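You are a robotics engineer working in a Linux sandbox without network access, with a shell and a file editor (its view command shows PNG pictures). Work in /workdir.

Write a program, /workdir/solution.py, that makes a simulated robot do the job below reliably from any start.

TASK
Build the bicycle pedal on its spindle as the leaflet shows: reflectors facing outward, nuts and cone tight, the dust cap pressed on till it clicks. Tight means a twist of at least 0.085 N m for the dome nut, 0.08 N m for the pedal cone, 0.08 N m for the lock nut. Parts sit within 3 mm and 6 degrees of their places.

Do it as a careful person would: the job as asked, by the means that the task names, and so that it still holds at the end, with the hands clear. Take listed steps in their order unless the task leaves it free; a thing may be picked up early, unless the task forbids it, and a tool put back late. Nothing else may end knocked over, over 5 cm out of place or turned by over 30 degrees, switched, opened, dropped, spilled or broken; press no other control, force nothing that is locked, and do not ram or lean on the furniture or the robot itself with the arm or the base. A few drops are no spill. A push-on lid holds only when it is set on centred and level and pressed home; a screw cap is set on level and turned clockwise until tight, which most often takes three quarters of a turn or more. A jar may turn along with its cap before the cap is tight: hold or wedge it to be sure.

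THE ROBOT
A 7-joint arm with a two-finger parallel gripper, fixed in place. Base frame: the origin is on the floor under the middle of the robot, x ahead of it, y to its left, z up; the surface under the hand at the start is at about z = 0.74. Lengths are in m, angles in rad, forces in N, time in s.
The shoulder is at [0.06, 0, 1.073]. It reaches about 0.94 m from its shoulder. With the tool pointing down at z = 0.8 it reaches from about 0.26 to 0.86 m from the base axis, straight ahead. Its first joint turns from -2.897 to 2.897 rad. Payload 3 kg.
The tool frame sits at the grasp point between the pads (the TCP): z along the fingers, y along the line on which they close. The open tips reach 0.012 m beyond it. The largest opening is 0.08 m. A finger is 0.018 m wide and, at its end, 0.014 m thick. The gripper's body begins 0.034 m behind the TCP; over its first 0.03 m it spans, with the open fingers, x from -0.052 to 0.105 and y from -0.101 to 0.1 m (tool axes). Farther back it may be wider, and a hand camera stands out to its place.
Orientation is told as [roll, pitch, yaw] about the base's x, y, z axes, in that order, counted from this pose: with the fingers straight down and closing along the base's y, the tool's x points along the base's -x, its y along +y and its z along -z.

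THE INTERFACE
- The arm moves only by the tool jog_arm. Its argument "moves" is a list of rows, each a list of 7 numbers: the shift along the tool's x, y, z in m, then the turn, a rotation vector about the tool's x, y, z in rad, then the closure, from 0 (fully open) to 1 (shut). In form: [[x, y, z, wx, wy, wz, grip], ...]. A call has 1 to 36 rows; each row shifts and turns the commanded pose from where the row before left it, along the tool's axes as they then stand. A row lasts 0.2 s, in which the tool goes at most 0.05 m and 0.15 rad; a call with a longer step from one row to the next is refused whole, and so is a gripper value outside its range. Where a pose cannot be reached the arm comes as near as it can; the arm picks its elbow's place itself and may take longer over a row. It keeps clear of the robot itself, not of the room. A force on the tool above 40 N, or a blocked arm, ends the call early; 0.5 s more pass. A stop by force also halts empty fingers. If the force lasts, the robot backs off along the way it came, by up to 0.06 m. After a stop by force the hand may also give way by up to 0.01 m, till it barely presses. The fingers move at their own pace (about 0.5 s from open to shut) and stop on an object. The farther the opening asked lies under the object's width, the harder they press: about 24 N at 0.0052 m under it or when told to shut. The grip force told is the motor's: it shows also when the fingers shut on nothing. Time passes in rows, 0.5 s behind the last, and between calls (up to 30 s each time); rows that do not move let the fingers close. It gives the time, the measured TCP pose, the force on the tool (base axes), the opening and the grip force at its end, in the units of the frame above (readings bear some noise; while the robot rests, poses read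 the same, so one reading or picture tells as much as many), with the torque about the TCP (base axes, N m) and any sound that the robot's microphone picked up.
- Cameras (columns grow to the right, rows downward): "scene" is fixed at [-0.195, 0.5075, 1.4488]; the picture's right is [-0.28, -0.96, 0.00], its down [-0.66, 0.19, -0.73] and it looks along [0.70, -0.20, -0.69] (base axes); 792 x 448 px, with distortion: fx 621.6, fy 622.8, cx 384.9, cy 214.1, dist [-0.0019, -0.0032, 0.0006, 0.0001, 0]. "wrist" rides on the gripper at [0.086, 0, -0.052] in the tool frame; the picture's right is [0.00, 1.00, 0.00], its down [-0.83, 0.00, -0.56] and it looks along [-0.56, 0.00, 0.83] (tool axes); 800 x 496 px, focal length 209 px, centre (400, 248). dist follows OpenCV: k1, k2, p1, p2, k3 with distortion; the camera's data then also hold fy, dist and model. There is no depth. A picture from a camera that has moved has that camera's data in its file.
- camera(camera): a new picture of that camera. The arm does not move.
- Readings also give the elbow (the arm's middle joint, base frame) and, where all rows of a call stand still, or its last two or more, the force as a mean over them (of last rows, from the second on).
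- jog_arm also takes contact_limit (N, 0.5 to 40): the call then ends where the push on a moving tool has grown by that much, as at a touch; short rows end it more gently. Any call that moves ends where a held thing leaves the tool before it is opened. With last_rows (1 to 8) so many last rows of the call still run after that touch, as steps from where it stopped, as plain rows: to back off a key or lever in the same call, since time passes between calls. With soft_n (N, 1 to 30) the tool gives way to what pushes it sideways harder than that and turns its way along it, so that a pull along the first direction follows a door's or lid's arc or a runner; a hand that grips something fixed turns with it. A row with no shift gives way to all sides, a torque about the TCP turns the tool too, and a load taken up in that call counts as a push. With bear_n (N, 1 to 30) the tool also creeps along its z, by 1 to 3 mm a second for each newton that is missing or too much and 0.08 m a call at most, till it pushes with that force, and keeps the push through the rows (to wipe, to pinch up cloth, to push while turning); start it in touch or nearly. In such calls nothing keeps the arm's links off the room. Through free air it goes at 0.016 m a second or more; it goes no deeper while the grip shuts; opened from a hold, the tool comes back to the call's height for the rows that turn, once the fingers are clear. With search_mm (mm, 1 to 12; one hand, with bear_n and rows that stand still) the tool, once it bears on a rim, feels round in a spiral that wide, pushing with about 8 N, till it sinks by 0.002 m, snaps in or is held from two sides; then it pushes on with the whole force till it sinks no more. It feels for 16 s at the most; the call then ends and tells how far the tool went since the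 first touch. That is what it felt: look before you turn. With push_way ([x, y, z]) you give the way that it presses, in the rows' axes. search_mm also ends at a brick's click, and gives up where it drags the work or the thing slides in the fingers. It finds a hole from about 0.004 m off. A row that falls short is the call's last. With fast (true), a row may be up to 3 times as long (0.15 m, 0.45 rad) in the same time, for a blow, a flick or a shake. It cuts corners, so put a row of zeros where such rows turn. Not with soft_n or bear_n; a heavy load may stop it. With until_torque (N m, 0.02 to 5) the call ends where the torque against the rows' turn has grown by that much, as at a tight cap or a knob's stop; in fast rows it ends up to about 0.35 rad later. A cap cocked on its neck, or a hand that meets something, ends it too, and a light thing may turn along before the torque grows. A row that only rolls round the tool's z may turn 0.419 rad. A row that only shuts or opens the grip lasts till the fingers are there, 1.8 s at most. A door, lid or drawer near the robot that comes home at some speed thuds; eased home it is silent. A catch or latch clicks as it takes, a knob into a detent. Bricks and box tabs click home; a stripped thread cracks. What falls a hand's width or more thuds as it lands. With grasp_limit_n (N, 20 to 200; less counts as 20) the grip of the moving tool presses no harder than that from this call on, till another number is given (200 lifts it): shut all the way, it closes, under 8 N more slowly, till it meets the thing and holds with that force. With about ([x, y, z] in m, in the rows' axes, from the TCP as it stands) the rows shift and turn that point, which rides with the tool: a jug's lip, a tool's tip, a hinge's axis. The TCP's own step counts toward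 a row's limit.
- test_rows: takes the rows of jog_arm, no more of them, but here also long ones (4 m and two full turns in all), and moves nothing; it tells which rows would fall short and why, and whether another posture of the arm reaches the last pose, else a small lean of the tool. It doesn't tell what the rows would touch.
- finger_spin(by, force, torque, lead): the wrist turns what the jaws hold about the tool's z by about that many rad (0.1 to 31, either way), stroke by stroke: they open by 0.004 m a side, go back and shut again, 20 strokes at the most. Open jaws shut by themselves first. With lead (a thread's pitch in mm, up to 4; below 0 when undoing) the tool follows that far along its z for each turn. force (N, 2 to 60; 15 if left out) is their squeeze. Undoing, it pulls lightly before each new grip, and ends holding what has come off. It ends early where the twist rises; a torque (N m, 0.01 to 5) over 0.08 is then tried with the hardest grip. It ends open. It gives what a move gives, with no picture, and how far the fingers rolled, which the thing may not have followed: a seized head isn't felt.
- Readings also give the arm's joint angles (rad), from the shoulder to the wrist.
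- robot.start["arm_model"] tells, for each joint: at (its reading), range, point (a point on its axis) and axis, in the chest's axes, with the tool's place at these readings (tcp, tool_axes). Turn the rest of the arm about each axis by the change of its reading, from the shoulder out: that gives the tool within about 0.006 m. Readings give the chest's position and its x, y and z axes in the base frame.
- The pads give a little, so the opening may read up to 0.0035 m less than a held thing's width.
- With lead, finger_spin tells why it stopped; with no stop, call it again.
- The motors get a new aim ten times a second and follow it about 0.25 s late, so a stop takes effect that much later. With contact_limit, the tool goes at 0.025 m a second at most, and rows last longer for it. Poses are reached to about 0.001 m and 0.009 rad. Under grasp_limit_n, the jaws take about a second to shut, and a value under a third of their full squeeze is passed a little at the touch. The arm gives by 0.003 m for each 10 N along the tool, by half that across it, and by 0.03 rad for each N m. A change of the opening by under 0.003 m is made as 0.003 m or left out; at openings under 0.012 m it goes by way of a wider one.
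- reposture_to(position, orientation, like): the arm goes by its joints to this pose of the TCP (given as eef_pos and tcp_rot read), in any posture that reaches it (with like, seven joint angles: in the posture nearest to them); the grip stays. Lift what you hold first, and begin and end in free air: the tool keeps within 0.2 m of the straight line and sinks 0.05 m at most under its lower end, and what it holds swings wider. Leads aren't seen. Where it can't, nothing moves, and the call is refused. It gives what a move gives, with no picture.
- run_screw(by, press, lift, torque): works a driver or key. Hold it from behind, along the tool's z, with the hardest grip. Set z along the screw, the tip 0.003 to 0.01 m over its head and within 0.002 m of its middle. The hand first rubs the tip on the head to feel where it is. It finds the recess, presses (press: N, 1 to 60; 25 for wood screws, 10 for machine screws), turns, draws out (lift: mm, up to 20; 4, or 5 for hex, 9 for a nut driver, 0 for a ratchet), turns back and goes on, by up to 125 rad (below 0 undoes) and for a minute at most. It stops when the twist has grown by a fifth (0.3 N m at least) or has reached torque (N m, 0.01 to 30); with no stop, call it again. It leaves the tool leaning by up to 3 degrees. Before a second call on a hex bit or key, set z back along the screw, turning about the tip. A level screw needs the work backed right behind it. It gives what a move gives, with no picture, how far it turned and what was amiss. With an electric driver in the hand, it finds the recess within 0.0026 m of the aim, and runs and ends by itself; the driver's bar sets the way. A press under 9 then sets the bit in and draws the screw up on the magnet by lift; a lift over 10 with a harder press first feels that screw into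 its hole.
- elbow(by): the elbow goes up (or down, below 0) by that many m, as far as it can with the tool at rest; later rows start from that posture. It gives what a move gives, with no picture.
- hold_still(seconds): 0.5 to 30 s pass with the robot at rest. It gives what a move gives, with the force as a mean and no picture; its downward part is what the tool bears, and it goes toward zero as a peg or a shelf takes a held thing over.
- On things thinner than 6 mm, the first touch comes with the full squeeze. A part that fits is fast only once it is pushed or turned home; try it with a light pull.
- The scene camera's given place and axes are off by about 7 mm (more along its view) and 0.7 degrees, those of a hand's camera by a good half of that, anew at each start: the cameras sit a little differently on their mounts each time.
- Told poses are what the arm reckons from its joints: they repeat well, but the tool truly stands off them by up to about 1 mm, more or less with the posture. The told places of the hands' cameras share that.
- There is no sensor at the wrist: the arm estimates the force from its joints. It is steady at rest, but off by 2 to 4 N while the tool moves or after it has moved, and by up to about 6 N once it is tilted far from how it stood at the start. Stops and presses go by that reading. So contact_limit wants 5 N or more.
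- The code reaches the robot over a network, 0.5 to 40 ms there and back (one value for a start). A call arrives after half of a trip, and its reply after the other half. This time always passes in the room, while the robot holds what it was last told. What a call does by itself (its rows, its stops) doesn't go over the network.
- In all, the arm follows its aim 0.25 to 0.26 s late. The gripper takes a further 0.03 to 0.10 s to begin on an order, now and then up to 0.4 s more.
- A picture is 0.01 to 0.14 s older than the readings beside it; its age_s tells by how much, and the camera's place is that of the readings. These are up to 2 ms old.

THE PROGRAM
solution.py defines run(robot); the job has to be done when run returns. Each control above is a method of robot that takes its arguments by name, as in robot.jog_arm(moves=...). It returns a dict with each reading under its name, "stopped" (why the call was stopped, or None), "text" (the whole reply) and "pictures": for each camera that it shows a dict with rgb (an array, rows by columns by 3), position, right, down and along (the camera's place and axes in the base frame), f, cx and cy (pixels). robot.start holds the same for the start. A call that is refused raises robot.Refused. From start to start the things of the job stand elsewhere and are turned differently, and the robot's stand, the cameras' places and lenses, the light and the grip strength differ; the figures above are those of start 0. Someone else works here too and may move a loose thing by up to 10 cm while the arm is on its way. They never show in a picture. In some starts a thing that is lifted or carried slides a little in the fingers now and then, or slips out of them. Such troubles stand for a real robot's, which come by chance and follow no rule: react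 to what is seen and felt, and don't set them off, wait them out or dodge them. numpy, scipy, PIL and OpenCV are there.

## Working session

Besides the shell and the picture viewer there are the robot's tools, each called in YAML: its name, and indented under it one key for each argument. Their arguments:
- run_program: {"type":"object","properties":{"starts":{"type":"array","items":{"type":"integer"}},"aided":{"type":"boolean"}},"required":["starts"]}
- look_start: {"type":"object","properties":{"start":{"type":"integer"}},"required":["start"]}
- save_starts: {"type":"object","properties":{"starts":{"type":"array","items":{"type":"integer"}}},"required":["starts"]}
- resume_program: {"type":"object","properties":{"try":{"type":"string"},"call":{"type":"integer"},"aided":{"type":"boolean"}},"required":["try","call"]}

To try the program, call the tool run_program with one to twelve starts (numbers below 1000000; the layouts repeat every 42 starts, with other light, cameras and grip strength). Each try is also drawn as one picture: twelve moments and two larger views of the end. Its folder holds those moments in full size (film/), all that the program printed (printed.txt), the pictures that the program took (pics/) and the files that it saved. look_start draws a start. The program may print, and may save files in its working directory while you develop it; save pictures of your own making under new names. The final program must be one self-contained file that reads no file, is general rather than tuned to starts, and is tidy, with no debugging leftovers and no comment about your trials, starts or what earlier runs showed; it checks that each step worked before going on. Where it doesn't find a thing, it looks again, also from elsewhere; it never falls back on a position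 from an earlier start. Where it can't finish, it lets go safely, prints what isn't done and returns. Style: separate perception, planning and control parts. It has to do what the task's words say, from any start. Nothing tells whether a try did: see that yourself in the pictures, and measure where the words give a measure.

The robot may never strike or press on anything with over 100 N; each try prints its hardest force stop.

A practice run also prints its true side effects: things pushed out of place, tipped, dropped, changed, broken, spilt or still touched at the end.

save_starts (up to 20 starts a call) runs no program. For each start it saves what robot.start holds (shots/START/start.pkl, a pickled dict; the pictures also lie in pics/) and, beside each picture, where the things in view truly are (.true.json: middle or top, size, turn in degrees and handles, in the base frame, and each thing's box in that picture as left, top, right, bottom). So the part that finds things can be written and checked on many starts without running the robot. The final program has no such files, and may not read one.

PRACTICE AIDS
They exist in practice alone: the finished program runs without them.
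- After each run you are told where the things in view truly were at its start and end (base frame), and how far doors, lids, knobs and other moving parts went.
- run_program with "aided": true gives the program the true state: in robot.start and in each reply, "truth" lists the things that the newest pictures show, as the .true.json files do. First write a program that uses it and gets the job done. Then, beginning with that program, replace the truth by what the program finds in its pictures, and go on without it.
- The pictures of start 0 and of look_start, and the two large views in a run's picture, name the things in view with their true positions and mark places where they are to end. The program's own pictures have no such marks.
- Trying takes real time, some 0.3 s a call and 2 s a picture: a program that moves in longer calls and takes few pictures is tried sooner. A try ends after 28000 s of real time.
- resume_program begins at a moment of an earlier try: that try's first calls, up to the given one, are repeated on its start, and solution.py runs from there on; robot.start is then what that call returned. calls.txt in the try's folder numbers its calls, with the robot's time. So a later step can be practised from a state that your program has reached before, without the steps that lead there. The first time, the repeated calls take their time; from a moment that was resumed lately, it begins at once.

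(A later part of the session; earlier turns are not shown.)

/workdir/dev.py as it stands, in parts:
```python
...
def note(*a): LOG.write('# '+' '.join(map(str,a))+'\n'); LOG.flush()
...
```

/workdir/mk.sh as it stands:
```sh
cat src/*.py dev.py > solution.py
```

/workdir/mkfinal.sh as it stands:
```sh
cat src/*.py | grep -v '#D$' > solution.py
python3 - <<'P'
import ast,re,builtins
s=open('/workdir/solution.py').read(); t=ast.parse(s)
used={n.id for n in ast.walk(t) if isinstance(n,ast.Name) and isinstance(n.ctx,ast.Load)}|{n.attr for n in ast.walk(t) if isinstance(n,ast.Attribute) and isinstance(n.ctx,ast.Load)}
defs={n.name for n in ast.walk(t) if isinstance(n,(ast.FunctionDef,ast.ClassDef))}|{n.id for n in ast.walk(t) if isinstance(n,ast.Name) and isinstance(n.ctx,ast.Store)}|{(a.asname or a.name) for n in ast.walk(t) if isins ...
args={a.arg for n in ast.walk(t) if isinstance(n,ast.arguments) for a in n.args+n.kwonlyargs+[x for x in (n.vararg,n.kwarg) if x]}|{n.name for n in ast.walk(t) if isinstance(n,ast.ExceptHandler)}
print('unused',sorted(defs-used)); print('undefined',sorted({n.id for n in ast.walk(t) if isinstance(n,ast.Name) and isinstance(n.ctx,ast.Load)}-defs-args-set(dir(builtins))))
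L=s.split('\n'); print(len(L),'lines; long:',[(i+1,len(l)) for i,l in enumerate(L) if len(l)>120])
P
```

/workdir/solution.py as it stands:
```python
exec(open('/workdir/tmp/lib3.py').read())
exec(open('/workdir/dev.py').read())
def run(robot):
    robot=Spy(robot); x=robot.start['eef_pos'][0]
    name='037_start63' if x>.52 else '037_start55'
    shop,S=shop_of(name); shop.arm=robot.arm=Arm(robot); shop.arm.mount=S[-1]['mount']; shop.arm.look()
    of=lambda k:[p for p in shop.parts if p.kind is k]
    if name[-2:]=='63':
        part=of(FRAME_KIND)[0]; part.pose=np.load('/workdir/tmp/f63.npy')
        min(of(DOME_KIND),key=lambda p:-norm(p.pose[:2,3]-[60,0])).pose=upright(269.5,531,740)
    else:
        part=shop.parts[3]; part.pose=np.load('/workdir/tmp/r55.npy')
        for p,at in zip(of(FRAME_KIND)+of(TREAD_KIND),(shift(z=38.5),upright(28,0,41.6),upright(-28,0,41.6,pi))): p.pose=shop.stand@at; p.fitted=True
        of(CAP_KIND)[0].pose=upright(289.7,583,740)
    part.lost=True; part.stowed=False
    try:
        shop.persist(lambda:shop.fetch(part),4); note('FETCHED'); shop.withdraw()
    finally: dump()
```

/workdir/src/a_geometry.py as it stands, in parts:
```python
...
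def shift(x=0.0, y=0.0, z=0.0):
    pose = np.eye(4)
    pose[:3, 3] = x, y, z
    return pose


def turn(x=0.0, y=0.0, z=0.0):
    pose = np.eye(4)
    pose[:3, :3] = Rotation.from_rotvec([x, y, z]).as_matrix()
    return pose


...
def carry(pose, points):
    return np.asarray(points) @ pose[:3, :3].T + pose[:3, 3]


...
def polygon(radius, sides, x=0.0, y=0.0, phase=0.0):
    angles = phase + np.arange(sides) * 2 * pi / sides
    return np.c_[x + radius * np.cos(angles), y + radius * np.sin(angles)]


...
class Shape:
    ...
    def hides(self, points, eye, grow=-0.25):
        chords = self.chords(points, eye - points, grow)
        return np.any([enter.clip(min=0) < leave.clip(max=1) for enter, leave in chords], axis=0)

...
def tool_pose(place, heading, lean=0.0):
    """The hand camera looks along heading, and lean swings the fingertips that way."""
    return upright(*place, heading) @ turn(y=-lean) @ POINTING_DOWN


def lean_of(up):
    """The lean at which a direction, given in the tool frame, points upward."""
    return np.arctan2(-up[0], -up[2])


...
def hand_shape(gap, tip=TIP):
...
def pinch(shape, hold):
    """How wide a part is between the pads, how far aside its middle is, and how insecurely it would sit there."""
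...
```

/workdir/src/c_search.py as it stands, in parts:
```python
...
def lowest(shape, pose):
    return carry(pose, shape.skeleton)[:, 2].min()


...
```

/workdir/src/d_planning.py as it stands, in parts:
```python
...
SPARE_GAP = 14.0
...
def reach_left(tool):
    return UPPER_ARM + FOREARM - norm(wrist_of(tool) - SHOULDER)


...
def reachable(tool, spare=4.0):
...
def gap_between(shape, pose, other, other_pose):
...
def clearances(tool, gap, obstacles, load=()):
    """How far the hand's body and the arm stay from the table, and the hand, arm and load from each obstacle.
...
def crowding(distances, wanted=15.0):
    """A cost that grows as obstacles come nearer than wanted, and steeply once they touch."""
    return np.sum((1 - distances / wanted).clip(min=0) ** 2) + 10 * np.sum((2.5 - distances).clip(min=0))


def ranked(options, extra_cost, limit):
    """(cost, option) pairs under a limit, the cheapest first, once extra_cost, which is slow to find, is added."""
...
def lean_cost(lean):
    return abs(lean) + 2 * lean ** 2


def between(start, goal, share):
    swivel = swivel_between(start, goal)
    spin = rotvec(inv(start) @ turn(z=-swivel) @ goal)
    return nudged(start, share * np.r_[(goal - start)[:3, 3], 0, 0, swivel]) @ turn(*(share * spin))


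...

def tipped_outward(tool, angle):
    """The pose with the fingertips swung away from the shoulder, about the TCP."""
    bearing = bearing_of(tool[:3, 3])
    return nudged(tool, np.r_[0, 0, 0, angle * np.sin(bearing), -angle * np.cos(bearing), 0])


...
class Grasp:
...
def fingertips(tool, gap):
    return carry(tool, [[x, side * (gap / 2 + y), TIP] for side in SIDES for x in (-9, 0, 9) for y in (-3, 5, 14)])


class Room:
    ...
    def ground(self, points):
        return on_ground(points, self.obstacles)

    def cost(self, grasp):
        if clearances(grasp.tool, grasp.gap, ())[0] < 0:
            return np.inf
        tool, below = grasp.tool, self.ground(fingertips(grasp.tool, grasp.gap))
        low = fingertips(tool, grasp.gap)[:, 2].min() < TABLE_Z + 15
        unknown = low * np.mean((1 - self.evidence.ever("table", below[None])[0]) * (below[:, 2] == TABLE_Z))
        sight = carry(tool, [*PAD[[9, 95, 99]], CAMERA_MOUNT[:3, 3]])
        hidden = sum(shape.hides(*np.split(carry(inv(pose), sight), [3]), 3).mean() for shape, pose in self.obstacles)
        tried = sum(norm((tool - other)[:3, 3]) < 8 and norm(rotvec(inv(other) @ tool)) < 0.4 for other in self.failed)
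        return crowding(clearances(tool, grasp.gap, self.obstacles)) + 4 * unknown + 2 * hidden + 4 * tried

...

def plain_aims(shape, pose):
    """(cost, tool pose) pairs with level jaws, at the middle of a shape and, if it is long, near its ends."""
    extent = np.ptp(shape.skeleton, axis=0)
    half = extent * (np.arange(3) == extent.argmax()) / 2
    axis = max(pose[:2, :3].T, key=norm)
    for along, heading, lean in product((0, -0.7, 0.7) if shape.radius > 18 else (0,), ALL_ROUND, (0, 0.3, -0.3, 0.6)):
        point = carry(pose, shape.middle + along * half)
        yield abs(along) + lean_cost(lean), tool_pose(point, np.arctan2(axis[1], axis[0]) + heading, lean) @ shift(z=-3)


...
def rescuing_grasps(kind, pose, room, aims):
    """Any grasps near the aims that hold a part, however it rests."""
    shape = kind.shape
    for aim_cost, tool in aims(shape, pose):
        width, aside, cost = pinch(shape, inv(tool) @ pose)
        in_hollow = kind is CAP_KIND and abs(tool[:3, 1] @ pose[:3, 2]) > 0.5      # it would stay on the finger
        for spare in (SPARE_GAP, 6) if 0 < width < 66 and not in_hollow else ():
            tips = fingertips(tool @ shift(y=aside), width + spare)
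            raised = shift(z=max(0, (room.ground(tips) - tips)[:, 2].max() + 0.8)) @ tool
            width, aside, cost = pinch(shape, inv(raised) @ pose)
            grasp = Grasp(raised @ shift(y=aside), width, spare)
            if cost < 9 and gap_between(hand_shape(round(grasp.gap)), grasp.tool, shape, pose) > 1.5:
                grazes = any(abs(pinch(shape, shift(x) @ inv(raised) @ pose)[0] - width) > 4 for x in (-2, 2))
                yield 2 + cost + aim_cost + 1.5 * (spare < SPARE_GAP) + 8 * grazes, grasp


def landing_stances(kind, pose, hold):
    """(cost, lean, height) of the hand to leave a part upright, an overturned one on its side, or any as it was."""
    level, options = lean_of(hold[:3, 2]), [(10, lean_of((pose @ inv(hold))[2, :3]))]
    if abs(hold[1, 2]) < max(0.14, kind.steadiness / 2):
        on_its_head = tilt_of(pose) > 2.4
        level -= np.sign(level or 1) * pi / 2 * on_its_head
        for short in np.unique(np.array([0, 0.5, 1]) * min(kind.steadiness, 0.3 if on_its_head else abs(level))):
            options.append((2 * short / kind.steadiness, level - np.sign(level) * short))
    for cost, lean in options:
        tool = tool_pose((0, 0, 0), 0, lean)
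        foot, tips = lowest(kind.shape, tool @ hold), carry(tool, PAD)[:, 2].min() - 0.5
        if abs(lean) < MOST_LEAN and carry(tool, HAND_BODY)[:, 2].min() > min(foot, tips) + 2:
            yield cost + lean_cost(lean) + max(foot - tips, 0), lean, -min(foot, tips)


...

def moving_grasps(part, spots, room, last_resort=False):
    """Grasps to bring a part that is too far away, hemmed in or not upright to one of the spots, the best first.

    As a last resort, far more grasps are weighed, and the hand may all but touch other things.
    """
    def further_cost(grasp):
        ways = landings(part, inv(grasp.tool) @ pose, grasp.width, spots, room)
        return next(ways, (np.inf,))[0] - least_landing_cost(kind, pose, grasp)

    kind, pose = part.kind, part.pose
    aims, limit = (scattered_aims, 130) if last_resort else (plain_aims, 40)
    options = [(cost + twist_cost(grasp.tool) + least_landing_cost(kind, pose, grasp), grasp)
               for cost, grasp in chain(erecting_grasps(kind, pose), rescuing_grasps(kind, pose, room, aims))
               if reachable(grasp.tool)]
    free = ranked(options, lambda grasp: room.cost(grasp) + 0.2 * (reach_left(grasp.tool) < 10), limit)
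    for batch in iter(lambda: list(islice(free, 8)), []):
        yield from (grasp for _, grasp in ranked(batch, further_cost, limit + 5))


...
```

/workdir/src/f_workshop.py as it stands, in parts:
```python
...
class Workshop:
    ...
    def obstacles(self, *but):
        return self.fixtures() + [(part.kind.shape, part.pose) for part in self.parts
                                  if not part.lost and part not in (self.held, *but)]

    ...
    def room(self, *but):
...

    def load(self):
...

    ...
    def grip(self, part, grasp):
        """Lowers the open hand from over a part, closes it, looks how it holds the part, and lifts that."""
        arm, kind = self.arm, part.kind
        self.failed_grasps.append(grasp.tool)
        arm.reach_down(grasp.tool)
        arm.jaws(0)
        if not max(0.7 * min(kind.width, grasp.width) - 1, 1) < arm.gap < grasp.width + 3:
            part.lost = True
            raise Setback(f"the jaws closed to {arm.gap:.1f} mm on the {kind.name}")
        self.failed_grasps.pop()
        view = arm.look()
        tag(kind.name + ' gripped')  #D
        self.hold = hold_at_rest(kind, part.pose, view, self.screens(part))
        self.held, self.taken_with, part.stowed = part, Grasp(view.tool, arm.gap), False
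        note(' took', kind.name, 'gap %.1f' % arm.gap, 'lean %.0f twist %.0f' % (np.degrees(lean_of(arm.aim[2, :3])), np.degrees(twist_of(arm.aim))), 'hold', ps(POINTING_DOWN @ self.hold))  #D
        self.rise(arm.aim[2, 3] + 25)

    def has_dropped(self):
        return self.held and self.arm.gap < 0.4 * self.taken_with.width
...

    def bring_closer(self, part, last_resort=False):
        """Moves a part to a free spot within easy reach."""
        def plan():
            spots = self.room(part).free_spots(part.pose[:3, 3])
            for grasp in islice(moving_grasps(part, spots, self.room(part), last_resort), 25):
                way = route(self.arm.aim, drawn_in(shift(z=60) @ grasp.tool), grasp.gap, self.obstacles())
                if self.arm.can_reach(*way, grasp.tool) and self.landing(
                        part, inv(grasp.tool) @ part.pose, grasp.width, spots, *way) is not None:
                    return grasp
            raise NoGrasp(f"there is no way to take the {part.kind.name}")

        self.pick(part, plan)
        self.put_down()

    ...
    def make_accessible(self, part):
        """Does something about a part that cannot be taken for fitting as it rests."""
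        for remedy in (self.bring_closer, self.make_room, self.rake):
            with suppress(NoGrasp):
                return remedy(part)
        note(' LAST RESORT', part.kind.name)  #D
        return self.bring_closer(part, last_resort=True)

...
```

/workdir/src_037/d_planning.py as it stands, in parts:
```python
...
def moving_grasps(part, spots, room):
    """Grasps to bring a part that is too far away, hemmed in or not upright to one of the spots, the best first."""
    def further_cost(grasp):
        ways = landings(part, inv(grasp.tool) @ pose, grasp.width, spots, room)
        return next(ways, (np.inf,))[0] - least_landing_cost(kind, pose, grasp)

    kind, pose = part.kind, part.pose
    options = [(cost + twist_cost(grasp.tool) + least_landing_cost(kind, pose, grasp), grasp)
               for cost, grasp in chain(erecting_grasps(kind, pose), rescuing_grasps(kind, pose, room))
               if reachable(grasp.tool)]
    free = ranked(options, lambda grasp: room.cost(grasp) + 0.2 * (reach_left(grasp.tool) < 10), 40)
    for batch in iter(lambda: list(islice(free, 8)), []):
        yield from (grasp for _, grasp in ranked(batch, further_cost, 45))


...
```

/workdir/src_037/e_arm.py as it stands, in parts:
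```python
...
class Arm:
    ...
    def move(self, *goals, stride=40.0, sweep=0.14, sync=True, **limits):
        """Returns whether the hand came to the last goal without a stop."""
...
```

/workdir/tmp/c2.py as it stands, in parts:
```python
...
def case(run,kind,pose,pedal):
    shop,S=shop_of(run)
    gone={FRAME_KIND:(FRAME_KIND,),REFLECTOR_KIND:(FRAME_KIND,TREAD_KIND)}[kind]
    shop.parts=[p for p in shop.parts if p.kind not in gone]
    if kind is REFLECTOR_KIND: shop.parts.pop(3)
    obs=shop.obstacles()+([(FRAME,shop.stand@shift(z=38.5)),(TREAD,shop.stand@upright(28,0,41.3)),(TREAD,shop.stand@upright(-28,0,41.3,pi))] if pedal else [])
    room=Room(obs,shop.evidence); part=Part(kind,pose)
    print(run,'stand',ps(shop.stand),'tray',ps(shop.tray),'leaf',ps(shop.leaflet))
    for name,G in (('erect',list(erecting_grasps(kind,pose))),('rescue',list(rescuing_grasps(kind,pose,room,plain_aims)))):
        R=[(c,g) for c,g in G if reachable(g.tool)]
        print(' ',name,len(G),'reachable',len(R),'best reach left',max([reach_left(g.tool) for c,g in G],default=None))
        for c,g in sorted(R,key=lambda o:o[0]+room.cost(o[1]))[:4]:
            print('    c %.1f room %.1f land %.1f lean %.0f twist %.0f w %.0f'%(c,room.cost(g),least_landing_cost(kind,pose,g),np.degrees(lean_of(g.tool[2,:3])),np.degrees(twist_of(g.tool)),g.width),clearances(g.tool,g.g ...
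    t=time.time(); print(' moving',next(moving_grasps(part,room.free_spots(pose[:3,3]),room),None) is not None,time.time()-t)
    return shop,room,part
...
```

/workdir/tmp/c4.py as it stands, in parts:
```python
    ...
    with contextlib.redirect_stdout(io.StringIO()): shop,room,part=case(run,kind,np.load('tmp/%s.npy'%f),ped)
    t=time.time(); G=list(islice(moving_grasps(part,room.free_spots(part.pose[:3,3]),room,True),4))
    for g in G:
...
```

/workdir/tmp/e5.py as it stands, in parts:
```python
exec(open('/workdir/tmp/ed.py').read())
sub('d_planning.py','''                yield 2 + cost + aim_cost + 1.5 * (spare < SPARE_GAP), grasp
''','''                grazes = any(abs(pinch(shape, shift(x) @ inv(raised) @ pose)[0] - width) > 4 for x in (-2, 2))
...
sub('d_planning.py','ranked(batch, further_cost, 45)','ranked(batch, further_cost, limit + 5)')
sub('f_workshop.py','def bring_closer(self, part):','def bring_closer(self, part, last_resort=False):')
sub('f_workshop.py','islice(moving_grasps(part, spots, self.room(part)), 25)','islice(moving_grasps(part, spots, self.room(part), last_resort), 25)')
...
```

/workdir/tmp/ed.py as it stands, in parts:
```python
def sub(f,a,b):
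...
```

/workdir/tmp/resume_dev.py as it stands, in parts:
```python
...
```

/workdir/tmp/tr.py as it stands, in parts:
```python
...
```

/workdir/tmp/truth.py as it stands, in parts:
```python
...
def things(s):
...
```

View /workdir/tmp/m1.png

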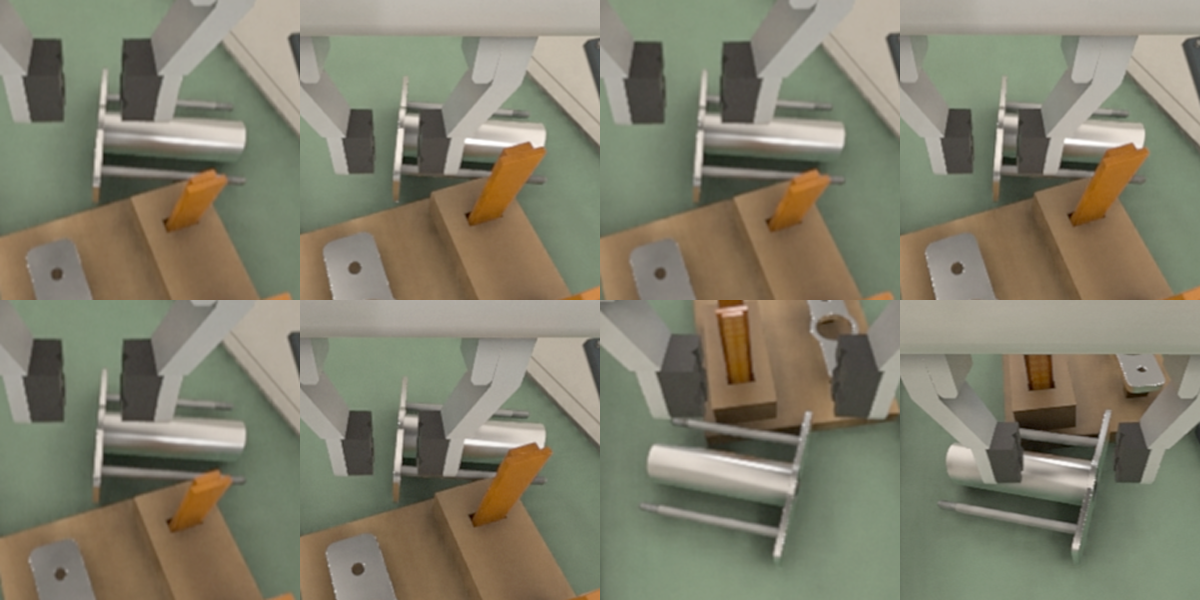

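```bash
cd /workdir; cat > tmp/e6.py <<'EOF'
exec(open('/workdir/tmp/ed.py').read())
sub('d_planning.py','''                grazes = any(abs(pinch(shape, shift(x) @ inv(raised) @ pose)[0] - width) > 4 for x in (-2, 2))
                yield 2 + cost + aim_cost + 1.5 * (spare < SPARE_GAP) + 8 * grazes, grasp
''','''                astray = [pinch(shape, shift(x, 0, z) @ inv(raised) @ pose)[0] for x, z in ((-4, 1), (4, 1), (0, 4))]
                marginal = sum(abs(other - width) > min(4, width / 2) for other in astray)
                yield 2 + cost + aim_cost + 1.5 * (spare < SPARE_GAP) + 3 * marginal, grasp
''')
sub('d_planning.py','2 * hidden + 4 * tried','2 * hidden + 6 * tried')
EOF
python3 tmp/e6.py; python3 tmp/c4.py
```

```text
037_start63 [525. 660. 767.] w 25.2 spare 14 lean -11 roll 1 twist -108 room 0.1 pinch 4.0 12.0
037_start63 [544. 597. 779.] w 3.0 spare 14 lean -11 roll 1 twist 67 room 1.8 pinch 0.8 2.7
037_start63 [544. 597. 779.] w 3.0 spare 6 lean -11 roll 1 twist 67 room 1.6 pinch 0.8 2.9
037_start63 [540. 603. 780.] w 3.0 spare 6 lean 13 roll -1 twist 62 room 11.7 pinch 0.3 1.5
end 12s
037_start55 [509. 575. 768.] w 16.1 spare 6 lean -26 roll -12 twist -110 room 56.7 pinch 1.1 -0.3
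037_start55 [522. 547. 755.] w 16.0 spare 6 lean 16 roll 1 twist 69 room 81.2 pinch 0.3 -1.7
037_start55 [522. 548. 757.] w 16.3 spare 14 lean 15 roll 4 twist 72 room 100.1 pinch 2.7 -1.4
037_start55 [507. 575. 765.] w 16.2 spare 6 lean -35 roll -4 twist -113 room 97.5 pinch 2.2 -2.0
end 11s
```

```bash
cd /workdir; cat > tmp/e7.py <<'EOF'
exec(open('/workdir/tmp/ed.py').read())
between('d_planning.py','def plain_aims(','def landing_stances(','''def grasps_near(aims, kind, pose, room):
    """Those grasps near the aims that would hold a part, each with its cost."""
    shape = kind.shape
    for tool in aims:
        width, aside, cost = pinch(shape, inv(tool) @ pose)
        in_hollow = kind is CAP_KIND and abs(tool[:3, 1] @ pose[:3, 2]) > 0.5      # it would stay on the finger
        for spare in (SPARE_GAP, 6) if 0 < width < 66 and not in_hollow else ():
            tips = fingertips(tool @ shift(y=aside), width + spare)
            raised = shift(z=max(0, (room.ground(tips) - tips)[:, 2].max() + 0.8)) @ tool
            hold = inv(raised) @ pose
            width, aside, cost = pinch(shape, hold)
            grasp = Grasp(raised @ shift(y=aside), width, spare)
            if cost < 9 and gap_between(hand_shape(round(grasp.gap)), grasp.tool, shape, pose) > 1.5:
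                astray = [pinch(shape, shift(x, 0, z) @ hold)[0] for x, z in ((-4, 1), (4, 1), (0, 4))]
                marginal = sum(abs(other - width) > min(4, width / 2) for other in astray)
                slant = lean_cost(lean_of(tool[2, :3])) + 3 * abs(tool[2, 1])
                overhang = norm((carry(pose, shape.middle) - tool[:3, 3])[:2]) / 30
                yield 2 + cost + 3 * marginal + slant + overhang + 1.5 * (spare < SPARE_GAP), grasp


def rescuing_grasps(kind, pose, room):
    """Grasps with level jaws, at the middle of a part or near its ends, however it rests."""
    shape, axis = kind.shape, max(pose[:2, :3].T, key=norm)
    extent = np.ptp(shape.skeleton, axis=0)
    reach = 0.35 * extent * (np.arange(3) == extent.argmax())
    points = carry(pose, [shape.middle + side * reach for side in ((0, *SIDES) if shape.radius > 18 else (0,))])
    aims = (tool_pose(point, np.arctan2(axis[1], axis[0]) + heading, lean) @ shift(z=-3)
            for point, heading, lean in product(points, ALL_ROUND, (0, 0.3, -0.3, 0.6)))
    return grasps_near(aims, kind, pose, room)


def searched_grasps(kind, pose, room, count=6000):
    """Grasps that are found by trying aims all over a part, and then ever closer round the best of them."""
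    random, axes = np.random.default_rng(0), [axis for axis in pose[:3, :3].T if abs(axis[2]) < 0.6]
    aims, best = [], []
    for point, axis in zip(random.choice(carry(pose, kind.shape.skeleton), count), random.choice(axes, count)):
        heading = np.arctan2(-axis[0], axis[1]) + random.choice(ALL_ROUND[::12 if kind.shape.radius > 18 else 1])
        tool = tool_pose(point, heading, random.uniform(-0.85, 0.85)) @ turn(*random.normal(0, 0.12, 3))
        aims.append(tool @ shift(*random.uniform([-8, 0, -9], [8, 0, 0])))
    for spread in (1, 0.7, 0.5, 0.3):
        options = [*grasps_near(filter(reachable, aims), kind, pose, room), *best]
        best = sorted(options, key=lambda option: option[0] + room.cost(option[1]))[:15]
        aims = [grasp.tool @ shift(*random.normal(0, 4 * spread, 3)) @ turn(*random.normal(0, 0.1 * spread, 3))
                for _, grasp in best for _ in range(40)]
    return best


''')
sub('d_planning.py','''    aims, limit = (scattered_aims, 130) if last_resort else (plain_aims, 40)
''','''    other_grasps, limit = (searched_grasps, 100) if last_resort else (rescuing_grasps, 40)
''')
sub('d_planning.py','rescuing_grasps(kind, pose, room, aims))','other_grasps(kind, pose, room))')
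EOF
python3 tmp/e7.py; sed -i 's/rescuing_grasps(kind,pose,room,plain_aims))/rescuing_grasps(kind,pose,room))/' tmp/c2.py; python3 tmp/c4.py
```

```text
037_start63 [538. 609. 778.] w 3.1 spare 14 lean -3 roll 1 twist 61 room 1.3 pinch 0.1 3.5
037_start63 [539. 605. 779.] w 3.0 spare 14 lean -2 roll -0 twist 62 room 1.2 pinch 0.2 4.0
037_start63 [540. 605. 779.] w 3.1 spare 14 lean -2 roll 1 twist 63 room 1.4 pinch 0.2 3.2
037_start63 [539. 605. 779.] w 3.0 spare 14 lean -5 roll -0 twist 62 room 1.0 pinch 0.2 4.8
end 22s
037_start55 [515. 564. 762.] w 16.0 spare 14 lean -30 roll -13 twist -108 room 3.2 pinch 1.1 3.0
037_start55 [515. 564. 762.] w 16.0 spare 14 lean -27 roll -14 twist -108 room 2.9 pinch 1.7 3.3
037_start55 [515. 564. 762.] w 15.9 spare 14 lean -31 roll -13 twist -108 room 3.3 pinch 1.1 3.2
037_start55 [516. 563. 762.] w 16.0 spare 14 lean -29 roll -13 twist -107 room 3.3 pinch 1.3 3.5
end 17s
```

View /workdir/tmp/m1.png

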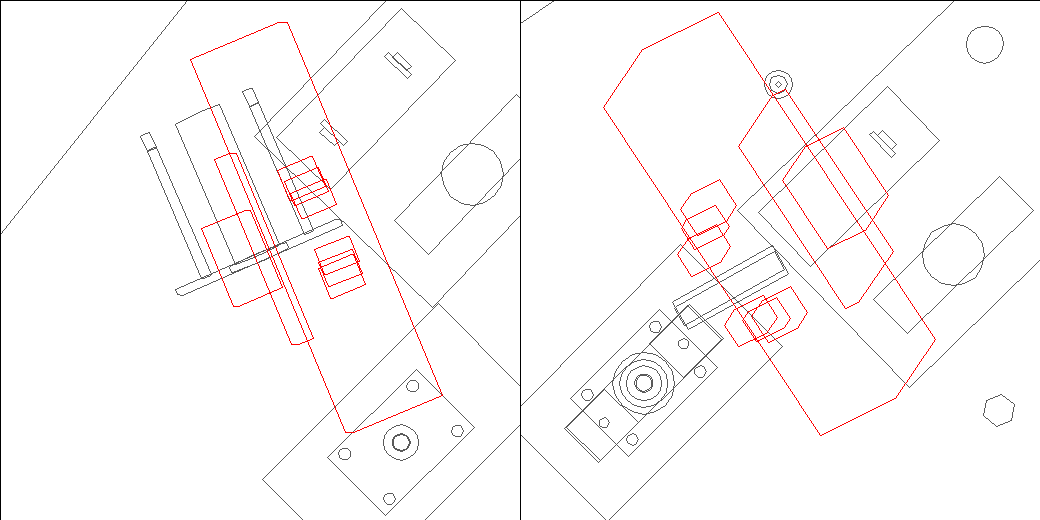

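```bash
cd /workdir; cat > tmp/e8.py <<'EOF'
exec(open('/workdir/tmp/ed.py').read())
sub('d_planning.py','''    other_grasps, limit = (searched_grasps, 100) if last_resort else (rescuing_grasps, 40)
''','')
sub('d_planning.py','''def moving_grasps(part, spots, room, last_resort=False):
    """Grasps to bring a part that is too far away, hemmed in or not upright to one of the spots, the best first.

    As a last resort, far more grasps are weighed, and the hand may all but touch other things.
    """
''','''def moving_grasps(part, spots, room, other_grasps=rescuing_grasps):
    """Grasps to bring a part that is too far away, hemmed in or not upright to one of the spots, the best first."""
''')
sub('d_planning.py','(reach_left(grasp.tool) < 10), limit)','(reach_left(grasp.tool) < 10), 40)')
sub('d_planning.py','ranked(batch, further_cost, limit + 5)','ranked(batch, further_cost, 45)')
sub('f_workshop.py','def bring_closer(self, part, last_resort=False):','def bring_closer(self, part, other_grasps=rescuing_grasps):')
sub('f_workshop.py','self.room(part), last_resort), 25)','self.room(part), other_grasps), 25)')
sub('f_workshop.py','self.bring_closer(part, last_resort=True)','self.bring_closer(part, searched_grasps)')
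EOF
python3 tmp/e8.py; sed -i 's/room,True),4/room,searched_grasps),4/' tmp/c4.py; cp tmp/resume_dev.py solution.py
```

```text
(no output)
```

resume_program:
  try: "037_start63"
  call: 150
  aided: true

```text
start 63: the program ran to its end; ended at 393 s after 69 calls; force stops 0; side effects: none; picture: runs/039_start63/film.png
truly, at the start (base frame, m): pedal ball race middle [0.632, 0.473, 0.762], turned -44.0 degrees; pedal ball race middle [0.67, 0.524, 0.762], turned -44.0 degrees; pedal frame middle [0.465, 0.688, 0.782], turned -107.0 degrees; rubber tread middle [0.241, 0.77, 0.774], turned -120.0 degrees; pedal reflector middle [0.584, 0.607, 0.779], turned 136.0 degrees; rubber tread middle [0.497, 0.43, 0.774], turned 168.0 degrees; pedal reflector middle [0.62, 0.572, 0.779], turned -44.0 degrees; end plate middle [0.564, 0.536, 0.764], turned -44.0 degrees; dome nut middle [0.375, 0.55, 0.747], turned 106.0 degrees; dome nut middle [0.476, 0.342, 0.747], turned -158.0 degrees; pedal cone middle [0.342, 0.433, 0.745], turned -88.0 degrees; lock nut middle [0.535, 0.39, 0.744], turned -45.0 degrees; dust cap middle [0.214, 0.661, 0.757], turned -37.0 degrees
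truly, at the end (base frame, m): pedal ball race middle [0.43, 0.572, 0.78], turned -27.0 degrees; pedal ball race middle [0.671, 0.522, 0.762], turned -44.0 degrees; pedal frame middle [0.31, 0.651, 0.782], turned -6.0 degrees; rubber tread middle [0.241, 0.77, 0.774], turned -120.0 degrees; pedal reflector middle [0.585, 0.606, 0.779], turned 135.0 degrees; rubber tread middle [0.497, 0.43, 0.774], turned 168.0 degrees; pedal reflector middle [0.621, 0.571, 0.779], turned -44.0 degrees; end plate middle [0.564, 0.535, 0.764], turned -44.0 degrees; dome nut middle [0.269, 0.532, 0.747], turned 163.0 degrees; dome nut middle [0.484, 0.344, 0.747], turned -157.0 degrees; pedal cone middle [0.342, 0.433, 0.745], turned -88.0 degrees; lock nut middle [0.535, 0.39, 0.744], turned -45.0 degrees; dust cap middle [0.214, 0.661, 0.757], turned -37.0 degrees; hub ball race middle [0.145, 0.824, 0.762], turned -45.0 degrees; snap ring middle [0.192, 0.866, 0.762], turned -45.0 degrees; pawl middle [0.114, 0.793, 0.757], turned -45.0 degrees
```

resume_program:
  try: "037_start55"
  call: 305
  aided: true

```text
start 55: the program ran to its end; ended at 802 s after 113 calls; force stops 0; side effects: none; picture: runs/040_start55/film.png
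truly, at the start (base frame, m): pedal ball race middle [0.595, 0.387, 0.762], turned -46.0 degrees; pedal ball race middle [0.635, 0.436, 0.762], turned -46.0 degrees; pedal frame middle [0.407, 0.717, 0.782], turned 112.0 degrees; rubber tread middle [0.202, 0.679, 0.774], turned -20.0 degrees; pedal reflector middle [0.551, 0.522, 0.779], turned 134.0 degrees; rubber tread middle [0.407, 0.482, 0.774], turned -87.0 degrees; pedal reflector middle [0.586, 0.486, 0.779], turned -46.0 degrees; end plate middle [0.529, 0.452, 0.764], turned -46.0 degrees; dome nut middle [0.615, 0.54, 0.747], turned -172.0 degrees; dome nut middle [0.378, 0.589, 0.747], turned -3.0 degrees; pedal cone middle [0.53, 0.339, 0.745], turned -57.0 degrees; lock nut middle [0.452, 0.429, 0.744], turned 49.0 degrees; dust cap middle [0.278, 0.785, 0.757], turned 147.0 degrees
truly, at the end (base frame, m): pedal ball race middle [0.635, 0.436, 0.762], turned -46.0 degrees; pedal frame middle [0.465, 0.607, 0.821], turned 69.0 degrees; rubber tread middle [0.453, 0.58, 0.816], turned -145.0 degrees; pedal reflector middle [0.301, 0.668, 0.77], turned -80.0 degrees; rubber tread middle [0.475, 0.634, 0.816], turned 66.0 degrees; pedal reflector middle [0.586, 0.486, 0.779], turned -46.0 degrees; end plate middle [0.529, 0.452, 0.764], turned -46.0 degrees; dome nut middle [0.615, 0.539, 0.747], turned -172.0 degrees; dome nut middle [0.378, 0.589, 0.747], turned -3.0 degrees; pedal cone middle [0.53, 0.339, 0.745], turned -57.0 degrees; lock nut middle [0.452, 0.429, 0.744], turned 49.0 degrees; dust cap middle [0.291, 0.581, 0.757], turned 170.0 degrees; hub ball race middle [0.18, 0.859, 0.762], turned -45.0 degrees; pawl middle [0.149, 0.828, 0.757], turned -45.0 degrees; snap ring middle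 [0.227, 0.902, 0.762], turned -45.0 degrees; pawl middle [0.114, 0.863, 0.757], turned -45.0 degrees
Setback: the part has left the fingers.
```

```bash
cd /workdir; python3 tmp/tr.py 037_start55 "pedal frame" 60 90 | tail -4 | cut -c1-150; echo; python3 tmp/tr.py 040_start55 "pedal frame" | cut -c1-150 | head; grep -v "lead\|tray\|flat\|test_rows" runs/040_start55/log.txt | sed -n 8,50p | cut -c1-170
```

```text
60 t394 gripped (465, 607, 821) tilt 0 yaw 137.0 | 

0 t546 1 (465, 607, 821) tilt 0 yaw 136.0 | 7 t621 30 (453, 618, 900) tilt 29 yaw 138.0 | 
#  neighbour dome nut moved 0.1 0.68
#  SIGHTING reflector [526. 539. 740.] (526.47 538.72 744.32 yaw 131.5 tilt -27.0 47.7) 1.44
#  accept reflector (526.47 538.72 744.32 yaw 131.5 tilt -27.0 47.7) 1.44
#  LAST RESORT reflector
13 r380 jog_arm {'moves': 2} t592 [526.9 538.3 869.4] [0.0, 0.004, -2.286] F[-0.7, -0.5, 0.5] M[0.13, -0.07, 0.01] g10.1/0 q0.38
14 r380 jog_arm {'moves': 1} t593 [526.9 538.3 869.4] [0.0, 0.004, -2.286] F[-0.7, -0.4, 0.5] M[0.11, -0.06, 0.02] g30.0/0 q0.38
15 r383 jog_arm {'moves': 36} t600 [509.3 544.3 899.8] [-0.201, 0.414, 0.079] F[-2.1, 0.7, 0.4] M[-0.01, -0.33, 0.14] g30.0/0 q-0.17
16 r385 jog_arm {'moves': 15} t604 [517.3 560.5 849.8] [-0.274, 0.534, -1.126] F[-1.0, 0.2, -0.1] M[0.15, -0.07, 0.16] g30.0/0 q-0.18
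17 camera wrist shot 4
#  confirm reflector (526.05 539.11 744.67 yaw 136.3 tilt -26.4 47.8) moved 0.7 0.76
18 r387 jog_arm {'moves': 3} t606 [516.6 561.1 788.2] [-0.307, 0.547, -1.143] F[-1.3, 0.2, 0.0] M[0.09, -0.17, -0.03] g30.0/0 q-0.14
19 camera wrist shot 5
#  confirm reflector (526.00 539.11 744.06 yaw 140.3 tilt -25.9 47.4) moved 0.6 0.74
20 r391 jog_arm {'moves': 9, 'contact_limit': 9} t609 [518.1 560.8 763.2] [-0.358, 0.572, -1.169] F[-2.3, -1.5, 4.0] M[0.16, -0.18, -0.05] g29.7/0 q-0.12
21 r393 jog_arm {'moves': 1} t610 [518.2 560.9 763.3] [-0.354, 0.576, -1.17] F[-2.6, -1.2, 3.9] M[0.08, -0.15, -0.1] g15.1/21 q-0.12
22 camera wrist shot 6
#   at rest: off [-30.7   0.2] change [ 0.41 -0.02  0.28] [-0.1  0.1 -0.3] 0.50
#  took reflector gap 15.1 lean -35 twist -106 hold (30.30 0.12 -4.37 yaw 36.3 tilt -55.5 -0.1)
23 r397 jog_arm {'moves': 3} t612 [518.2 560.4 786.6] [-0.356, 0.576, -1.16] F[-0.1, -0.8, -5.8] M[0.08, -0.1, -0.03] g15.1/21 q-0.12
25 r403 jog_arm {'moves': 36} t614 [493.1 572.7 916.7] [-0.312, 0.578, -0.712] F[-1.4, 1.0, -2.1] M[0.08, -0.16, 0.01] g0.0/16 q-0.12 {'heard': 'thud', 'stopped in row 8'
# SETBACK the part has left the fingers [493. 573. 917.]
26 r404 jog_arm {'moves': 1} t615 [493.2 572.6 917. ] [-0.313, 0.578, -0.714] F[-1.4, 1.2, -1.1] M[0.05, -0.18, 0.03] g10.1/0 q-0.12
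27 r404 jog_arm {'moves': 3} t616 [493.2 572.6 937. ] [-0.313, 0.578, -0.714] F[-1.8, 0.9, -2.7] M[0.11, -0.09, 0.08] g10.1/0 q-0.12
29 r407 jog_arm {'moves': 23} t621 [474.3 512.9 856.7] [0.002, -0.449, 0.888] F[0.6, -0.2, -0.4] M[0.08, -0.15, 0.08] g10.1/0 q-0.01
30 camera wrist shot 7
32 r410 jog_arm {'moves': 20} t626 [474.3 512.6 856.6] [-0.448, 0.014, 2.492] F[0.2, -0.6, -0.5] M[0.15, -0.06, 0.27] g10.1/0 q0.18
33 camera wrist shot 8
35 r416 jog_arm {'moves': 19} t631 [473.7 512.6 857. ] [-0.002, 0.45, -2.248] F[0.5, 0.2, -0.3] M[0.11, 0.01, 0.18] g10.1/0 q0.47
36 r416 elbow {'by': 0.2} t632 [473.8 512.5 857. ] [-0.002, 0.45, -2.25] F[0.8, 0.5, 0.0] M[0.14, 0.03, 0.18] g10.1/0 q0.33 {'out of reach, approached as far as the arm c
#   elbow -93 -> -69 [ 0.  -0.4  0.1]
37 camera wrist shot 9
#  neighbour dome nut moved 0.7 0.69
#  SIGHTING reflector [509. 557. 740.] (608.91 605.19 741.40 yaw 150.8 tilt 13.9 -55.6) 1.55
39 r435 jog_arm {'moves': 32} t649 [602.5 561.9 868.4] [-0.002, -0.148, 0.799] F[1.6, 1.0, 0.8] M[-0.14, 0.15, 0.09] g10.1/0 q-0.05
40 camera wrist shot 10
42 r437 jog_arm {'moves': 16} t653 [602.9 562.6 868.6] [-0.153, 0.005, 2.401] F[-0.8, -0.9, 1.1] M[0.21, -0.15, 0.07] g10.1/0 q0.21
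43 camera wrist shot 11
45 r440 jog_arm {'moves': 16} t657 [602.4 562.9 868.6] [0.005, 0.148, -2.337] F[-2.1, -0.3, -0.3] M[-0.23, -0.4, 0.11] g10.1/0 q0.47
46 camera wrist shot 12
#  neighbour dome nut moved 0.5 0.62
#  SIGHTING reflector [616. 577. 740.] (608.77 605.20 741.39 yaw 109.1 tilt 14.2 -55.5) 1.53
#  accept reflector (608.77 605.20 741.39 yaw 109.1 tilt 14.2 -55.5) 1.53
49 r464 jog_arm {'moves': 2} t674 [602.4 562.9 868.6] [0.005, 0.148, -2.339] F[-2.1, -0.3, -0.3] M[-0.2, -0.42, 0.1] g10.1/0 q0.47
```

```bash
cd /workdir; cat > tmp/e9.py <<'EOF'
exec(open('/workdir/tmp/ed.py').read())
sub('d_planning.py','''def tipped_outward(''','''def way_out(tool, gap, obstacles, load):
    """Waypoints that draw a load out from under whatever overhangs it; none if it can be lifted straight up."""
    def is_covered(tool):
        points = carry(tool @ hold, shape.skeleton)
        return any(other.hides(carry(inv(at), points), carry(inv(at), tool[:3, 3] + [0, 0, 1e5]), 3).any()
                   for other, at in obstacles if lowest(other, at) > top - 3)

    def cost(way):
        tools = [between(*way, share) for share in (0, 0.5, 1)] + [shift(z=25) @ way[1]]
        return sum(crowding(clearances(tool, gap, obstacles, load)) for tool in tools) + norm(way[1] - tool) / 20

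    (shape, hold), = load
    top = carry(tool @ hold, shape.skeleton)[:, 2].max()
    ways = ([shift(z=rise) @ tool, shift(*step, rise) @ tool]
            for rise, size in product((4, 8, 13), (15, 30, 50)) for step in polygon(size, 12) if is_covered(tool))
    return min((way for way in ways if reachable(way[1]) and not is_covered(way[1])), key=cost, default=[])


def tipped_outward(''')
sub('f_workshop.py','''        self.rise(arm.aim[2, 3] + 25)

    def has_dropped''','''        for tool in way_out(arm.aim, arm.gap, self.obstacles(), self.load()):
            note(' WAY OUT', (tool - arm.aim)[:3, 3].round())  #D
            arm.move(tool, stride=4, contact_limit=9)
        self.rise(arm.aim[2, 3] + 25)

    def has_dropped''')
EOF
python3 tmp/e9.py
```

```text
(no output)
```

resume_program:
  try: "037_start55"
  call: 305
  aided: true

```text
start 55: the program ran to its end; ended at 831 s after 127 calls; force stops 0; side effects: none; picture: runs/041_start55/film.png
truly, at the start (base frame, m): pedal ball race middle [0.595, 0.387, 0.762], turned -46.0 degrees; pedal ball race middle [0.635, 0.436, 0.762], turned -46.0 degrees; pedal frame middle [0.407, 0.717, 0.782], turned 112.0 degrees; rubber tread middle [0.202, 0.679, 0.774], turned -20.0 degrees; pedal reflector middle [0.551, 0.522, 0.779], turned 134.0 degrees; rubber tread middle [0.407, 0.482, 0.774], turned -87.0 degrees; pedal reflector middle [0.586, 0.486, 0.779], turned -46.0 degrees; end plate middle [0.529, 0.452, 0.764], turned -46.0 degrees; dome nut middle [0.615, 0.54, 0.747], turned -172.0 degrees; dome nut middle [0.378, 0.589, 0.747], turned -3.0 degrees; pedal cone middle [0.53, 0.339, 0.745], turned -57.0 degrees; lock nut middle [0.452, 0.429, 0.744], turned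 49.0 degrees; dust cap middle [0.278, 0.785, 0.757], turned 147.0 degrees
truly, at the end (base frame, m): pedal ball race middle [0.635, 0.436, 0.762], turned -46.0 degrees; pedal frame middle [0.465, 0.607, 0.821], turned 137.0 degrees; rubber tread middle [0.486, 0.587, 0.816], turned -74.0 degrees; pedal reflector middle [0.299, 0.672, 0.77], turned 161.0 degrees; rubber tread middle [0.443, 0.627, 0.816], turned 153.0 degrees; pedal reflector middle [0.586, 0.486, 0.779], turned -46.0 degrees; end plate middle [0.529, 0.451, 0.764], turned -46.0 degrees; dome nut middle [0.615, 0.54, 0.747], turned -172.0 degrees; dome nut middle [0.378, 0.589, 0.747], turned -3.0 degrees; pedal cone middle [0.53, 0.339, 0.745], turned -57.0 degrees; lock nut middle [0.452, 0.429, 0.744], turned 49.0 degrees; dust cap middle [0.291, 0.581, 0.757], turned 170.0 degrees; hub ball race middle [0.18, 0.859, 0.762], turned -45.0 degrees; pawl middle [0.149, 0.828, 0.757], turned -45.0 degrees; snap ring middle [0.227, 0.902, 0.762], turned -45.0 degrees; pawl middle [0.114, 0.863, 0.757], turned -45.0 degrees
Setback: the hand does not come down to the part.
Setback: the hand does not come down to the part.
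```

```bash
cd /workdir; grep -v "lead\|tray\|flat\|test_rows\|camera\|neighbour" runs/041_start55/log.txt | sed -n '4,$p' | grep -A2 -B1 "^#" | cut -c1-150 | sed -n 8,62p; python3 tmp/tr.py 041_start55 "rubber tread" | cut -c1-400
```

```text
#  confirm reflector (526.47 538.78 743.65 yaw 133.2 tilt -26.1 47.7) moved 0.7 0.73
18 r58 jog_arm {'moves': 3} t606 [516.5 563.7 788.7] [-0.324, 0.535, -1.14] F[-1.4, 0.5, 0.3] M[0.12, -0.09, -0.06] g30.0/0 q-0.15
#  confirm reflector (526.18 539.55 744.08 yaw 142.2 tilt -26.4 47.9) moved 0.9 0.69
20 r61 jog_arm {'moves': 9, 'contact_limit': 9} t609 [517.3 565.4 766.8] [-0.366, 0.513, -1.145] F[-1.2, -1.2, 0.9] M[0.17, -0.15, 0.0] g30.0/0 q-0.15
21 r62 jog_arm {'moves': 4, 'contact_limit': 9} t610 [518.1 565.7 766.5] [-0.372, 0.519, -1.145] F[-4.4, -4.0, 8.4] M[0.27, -0.16, -0.03] g28.3/0 q-0.
# SETBACK the hand does not come down to the part [516. 565. 763.]
22 r63 jog_arm {'moves': 11} t613 [517.3 565.7 909.5] [-0.377, 0.515, -1.15] F[-1.6, 1.3, -1.7] M[-0.03, -0.12, 0.09] g30.0/0 q-0.15
#  LAST RESORT reflector
25 r88 jog_arm {'moves': 2} t632 [517.3 565.8 909.4] [-0.377, 0.515, -1.149] F[-1.6, 1.4, -1.8] M[-0.02, -0.1, 0.07] g30.0/0 q-0.15
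26 r88 jog_arm {'moves': 1} t633 [517.3 565.8 909.4] [-0.377, 0.515, -1.149] F[-1.6, 1.5, -1.7] M[-0.02, -0.11, 0.07] g30.0/0 q-0.15
27 r89 jog_arm {'moves': 8} t635 [520.5 556.9 849.5] [-0.253, 0.112, -1.018] F[-1.6, 1.0, 1.3] M[0.03, -0.21, 0.19] g30.0/0 q-0.32
#  confirm reflector (526.53 538.54 743.56 yaw 133.0 tilt -26.3 47.5) moved 1.2 0.79
31 r113 jog_arm {'moves': 2} t653 [520.4 557.  850. ] [-0.253, 0.112, -1.018] F[-1.7, 1.1, 1.4] M[0.01, -0.21, 0.19] g30.0/0 q-0.32
32 r113 jog_arm {'moves': 1} t654 [520.4 557.  849.9] [-0.253, 0.112, -1.018] F[-1.7, 1.1, 1.4] M[0.01, -0.21, 0.2] g30.0/0 q-0.32
33 r114 jog_arm {'moves': 6} t655 [511.2 569.7 850.4] [-0.164, 0.464, -1.094] F[0.3, -1.7, 2.6] M[-0.01, -0.13, -0.06] g30.2/0 q-0.17
#  confirm reflector (526.46 538.83 743.95 yaw 132.5 tilt -26.3 47.4) moved 0.5 0.78
35 r119 jog_arm {'moves': 3} t658 [510.1 571.2 790.4] [-0.164, 0.471, -1.092] F[-1.3, -0.6, 0.1] M[0.13, -0.25, 0.19] g30.0/0 q-0.14
#  confirm reflector (526.25 539.10 744.45 yaw 132.9 tilt -26.2 47.3) moved 0.6 0.77
37 r125 jog_arm {'moves': 9, 'contact_limit': 9} t660 [510.9 571.1 787. ] [-0.166, 0.471, -1.092] F[-1.2, -1.2, 1.0] M[0.18, -0.25, -0.07] g30.2/0 q-0
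38 r126 jog_arm {'moves': 8, 'contact_limit': 9} t661 [511.  571.2 787. ] [-0.166, 0.471, -1.092] F[-1.4, -0.6, 0.3] M[0.18, -0.17, 0.06] g30.2/0 q-0.
# SETBACK the hand does not come down to the part [510. 571. 787.]
39 r128 jog_arm {'moves': 10} t664 [510.5 571.4 909. ] [-0.164, 0.471, -1.092] F[-0.3, 1.1, -1.1] M[0.09, -0.09, 0.14] g30.0/0 q-0.16
#  LAST RESORT reflector
42 r152 jog_arm {'moves': 2} t682 [510.6 571.3 908.9] [-0.164, 0.471, -1.092] F[-0.3, 1.1, -1.1] M[0.11, -0.11, 0.11] g30.0/0 q-0.16
43 r153 jog_arm {'moves': 1} t683 [510.6 571.3 908.9] [-0.164, 0.471, -1.092] F[-0.3, 1.1, -1.1] M[0.1, -0.09, 0.11] g30.0/0 q-0.16
44 r154 jog_arm {'moves': 6} t684 [519.2 556.7 849.1] [-0.219, 0.309, -1.085] F[-1.1, -0.8, 0.2] M[0.01, -0.22, 0.0] g30.0/0 q-0.19
#  confirm reflector (525.86 539.27 744.65 yaw 133.6 tilt -26.0 47.2) moved 0.5 0.81
46 r155 jog_arm {'moves': 3} t686 [518.6 556.6 786.7] [-0.232, 0.316, -1.087] F[-1.4, 1.2, 0.0] M[-0.03, -0.11, -0.06] g30.0/0 q-0.20
#  confirm reflector (526.05 539.16 744.20 yaw 136.1 tilt -25.9 47.3) moved 0.5 0.73
48 r158 jog_arm {'moves': 9, 'contact_limit': 9} t689 [519.1 557.  760.7] [-0.241, 0.316, -1.091] F[-1.4, 0.7, 1.3] M[0.03, -0.32, -0.05] g30.2/0 q-0.
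49 r159 jog_arm {'moves': 1} t690 [519.  556.9 760.8] [-0.251, 0.317, -1.093] F[-2.3, 0.3, 1.2] M[0.06, -0.21, -0.05] g15.1/21 q-0.18
#   at rest: off [-23.8   0.9] change [-0.71 -0.54 -0.18] [-0.2  0.  -2. ] 0.61
#  took reflector gap 15.1 lean -18 twist -109 hold (24.47 0.09 -10.05 yaw 100.7 tilt -57.3 0.3)
#  WAY OUT [ 0.  0. 13.]
51 r164 jog_arm {'moves': 4, 'contact_limit': 9} t693 [519.2 556.9 773.4] [-0.249, 0.316, -1.093] F[-0.8, -0.3, -1.0] M[0.16, -0.08, -0.11] g15.1/21 q
#  WAY OUT [26. 15.  0.]
52 r166 jog_arm {'moves': 8, 'contact_limit': 9} t695 [544.8 571.5 772.8] [-0.251, 0.317, -1.093] F[-1.4, 0.6, -0.6] M[0.06, -0.17, -0.01] g15.1/21 q-
53 r167 jog_arm {'moves': 3} t696 [545.2 571.9 798.5] [-0.249, 0.316, -1.093] F[-0.5, 0.6, -1.6] M[0.07, -0.12, -0.02] g15.1/21 q-0.19
--
60 r177 jog_arm {'moves': 8} t712 [301.2 669.7 860.2] [-0.002, 0.321, 2.796] F[-0.8, 0.0, 1.2] M[0.06, -0.08, 0.15] g24.9/0 q0.12
#  put down reflector (281.52 676.75 745.29 yaw -42.6 tilt 50.6 -18.4) lean -19
63 r179 jog_arm {'moves': 2} t715 [301.1 669.7 860.1] [-0.002, 0.323, 2.798] F[-0.7, 0.0, 1.2] M[0.05, -0.07, 0.17] g24.9/0 q0.12
64 r179 jog_arm {'moves': 1} t715 [301.1 669.8 860.1] [-0.002, 0.323, 2.798] F[-0.8, 0.0, 1.2] M[0.04, -0.07, 0.15] g30.0/0 q0.12
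65 r182 jog_arm {'moves': 28} t722 [325.4 659.1 849. ] [-0.002, 0.005, -0.375] F[-1.7, -0.3, -0.1] M[0.08, -0.41, 0.05] g30.0/0 q-0.28
#  confirm reflector (281.09 675.46 744.80 yaw 159.3 tilt 52.4 -23.1) moved 2.2 0.74
69 r186 jog_arm {'moves': 3} t725 [324.9 655.9 778.8] [-0.004, 0.004, -0.415] F[0.5, 0.3, 0.6] M[0.09, -0.11, 0.16] g30.0/0 q-0.28
#  confirm reflector (281.08 676.24 744.80 yaw 155.7 tilt 52.5 -23.1) moved 0.8 0.52
71 r189 jog_arm {'moves': 9, 'contact_limit': 9} t728 [325.1 656.8 753.2] [-0.004, 0.004, -0.415] F[-0.2, -1.4, 0.8] M[0.24, -0.04, 0.06] g30.0/0 q-0.
72 r190 jog_arm {'moves': 1} t729 [325.1 656.7 753.3] [-0.004, 0.004, -0.415] F[-0.2, -1.5, 0.9] M[0.25, -0.04, 0.07] g15.1/21 q-0.27
#   at rest: off [47.2 -0.3] change [ 0.22 -0.29 -0.06] [0.1 0.1 0.6] 0.63
#  took reflector gap 15.1 lean -0 twist -92 hold (-47.46 -0.38 -8.58 yaw 100.4 tilt 57.3 0.7)
74 r192 jog_arm {'moves': 3} t731 [325.1 656.8 777.3] [-0.004, 0.004, -0.415] F[-1.0, 1.6, -0.3] M[-0.1, -0.31, -0.03] g15.1/21 q-0.28
76 r197 jog_arm {'moves': 28} t737 [300.9 669.2 768. ] [0.002, -0.005, 2.802] F[-0.8, -0.5, 1.8] M[0.11, -0.17, 0.15] g15.1/21 q0.27
--
80 r201 jog_arm {'moves': 9} t744 [301.4 668.8 860.1] [0.0, -0.004, 2.802] F[-1.0, -0.7, 1.3] M[0.2, -0.29, 0.05] g24.9/0 q0.32
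0 t546 1 (486, 587, 816) tilt 0 yaw -47.0 | 0 t546 1 (443, 628, 816) tilt 0 yaw 133.0 | 
```

```bash
cd /workdir; sh mkfinal.sh; sh mk.sh; sed -i 's/^DROPS=0/DROPS=4/' solution.py; python3 -c "import ast;ast.parse(open('solution.py').read())"
```

```text
unused ['_', '__init__', '__str__', 'run']
undefined []
2453 lines; long: []
```

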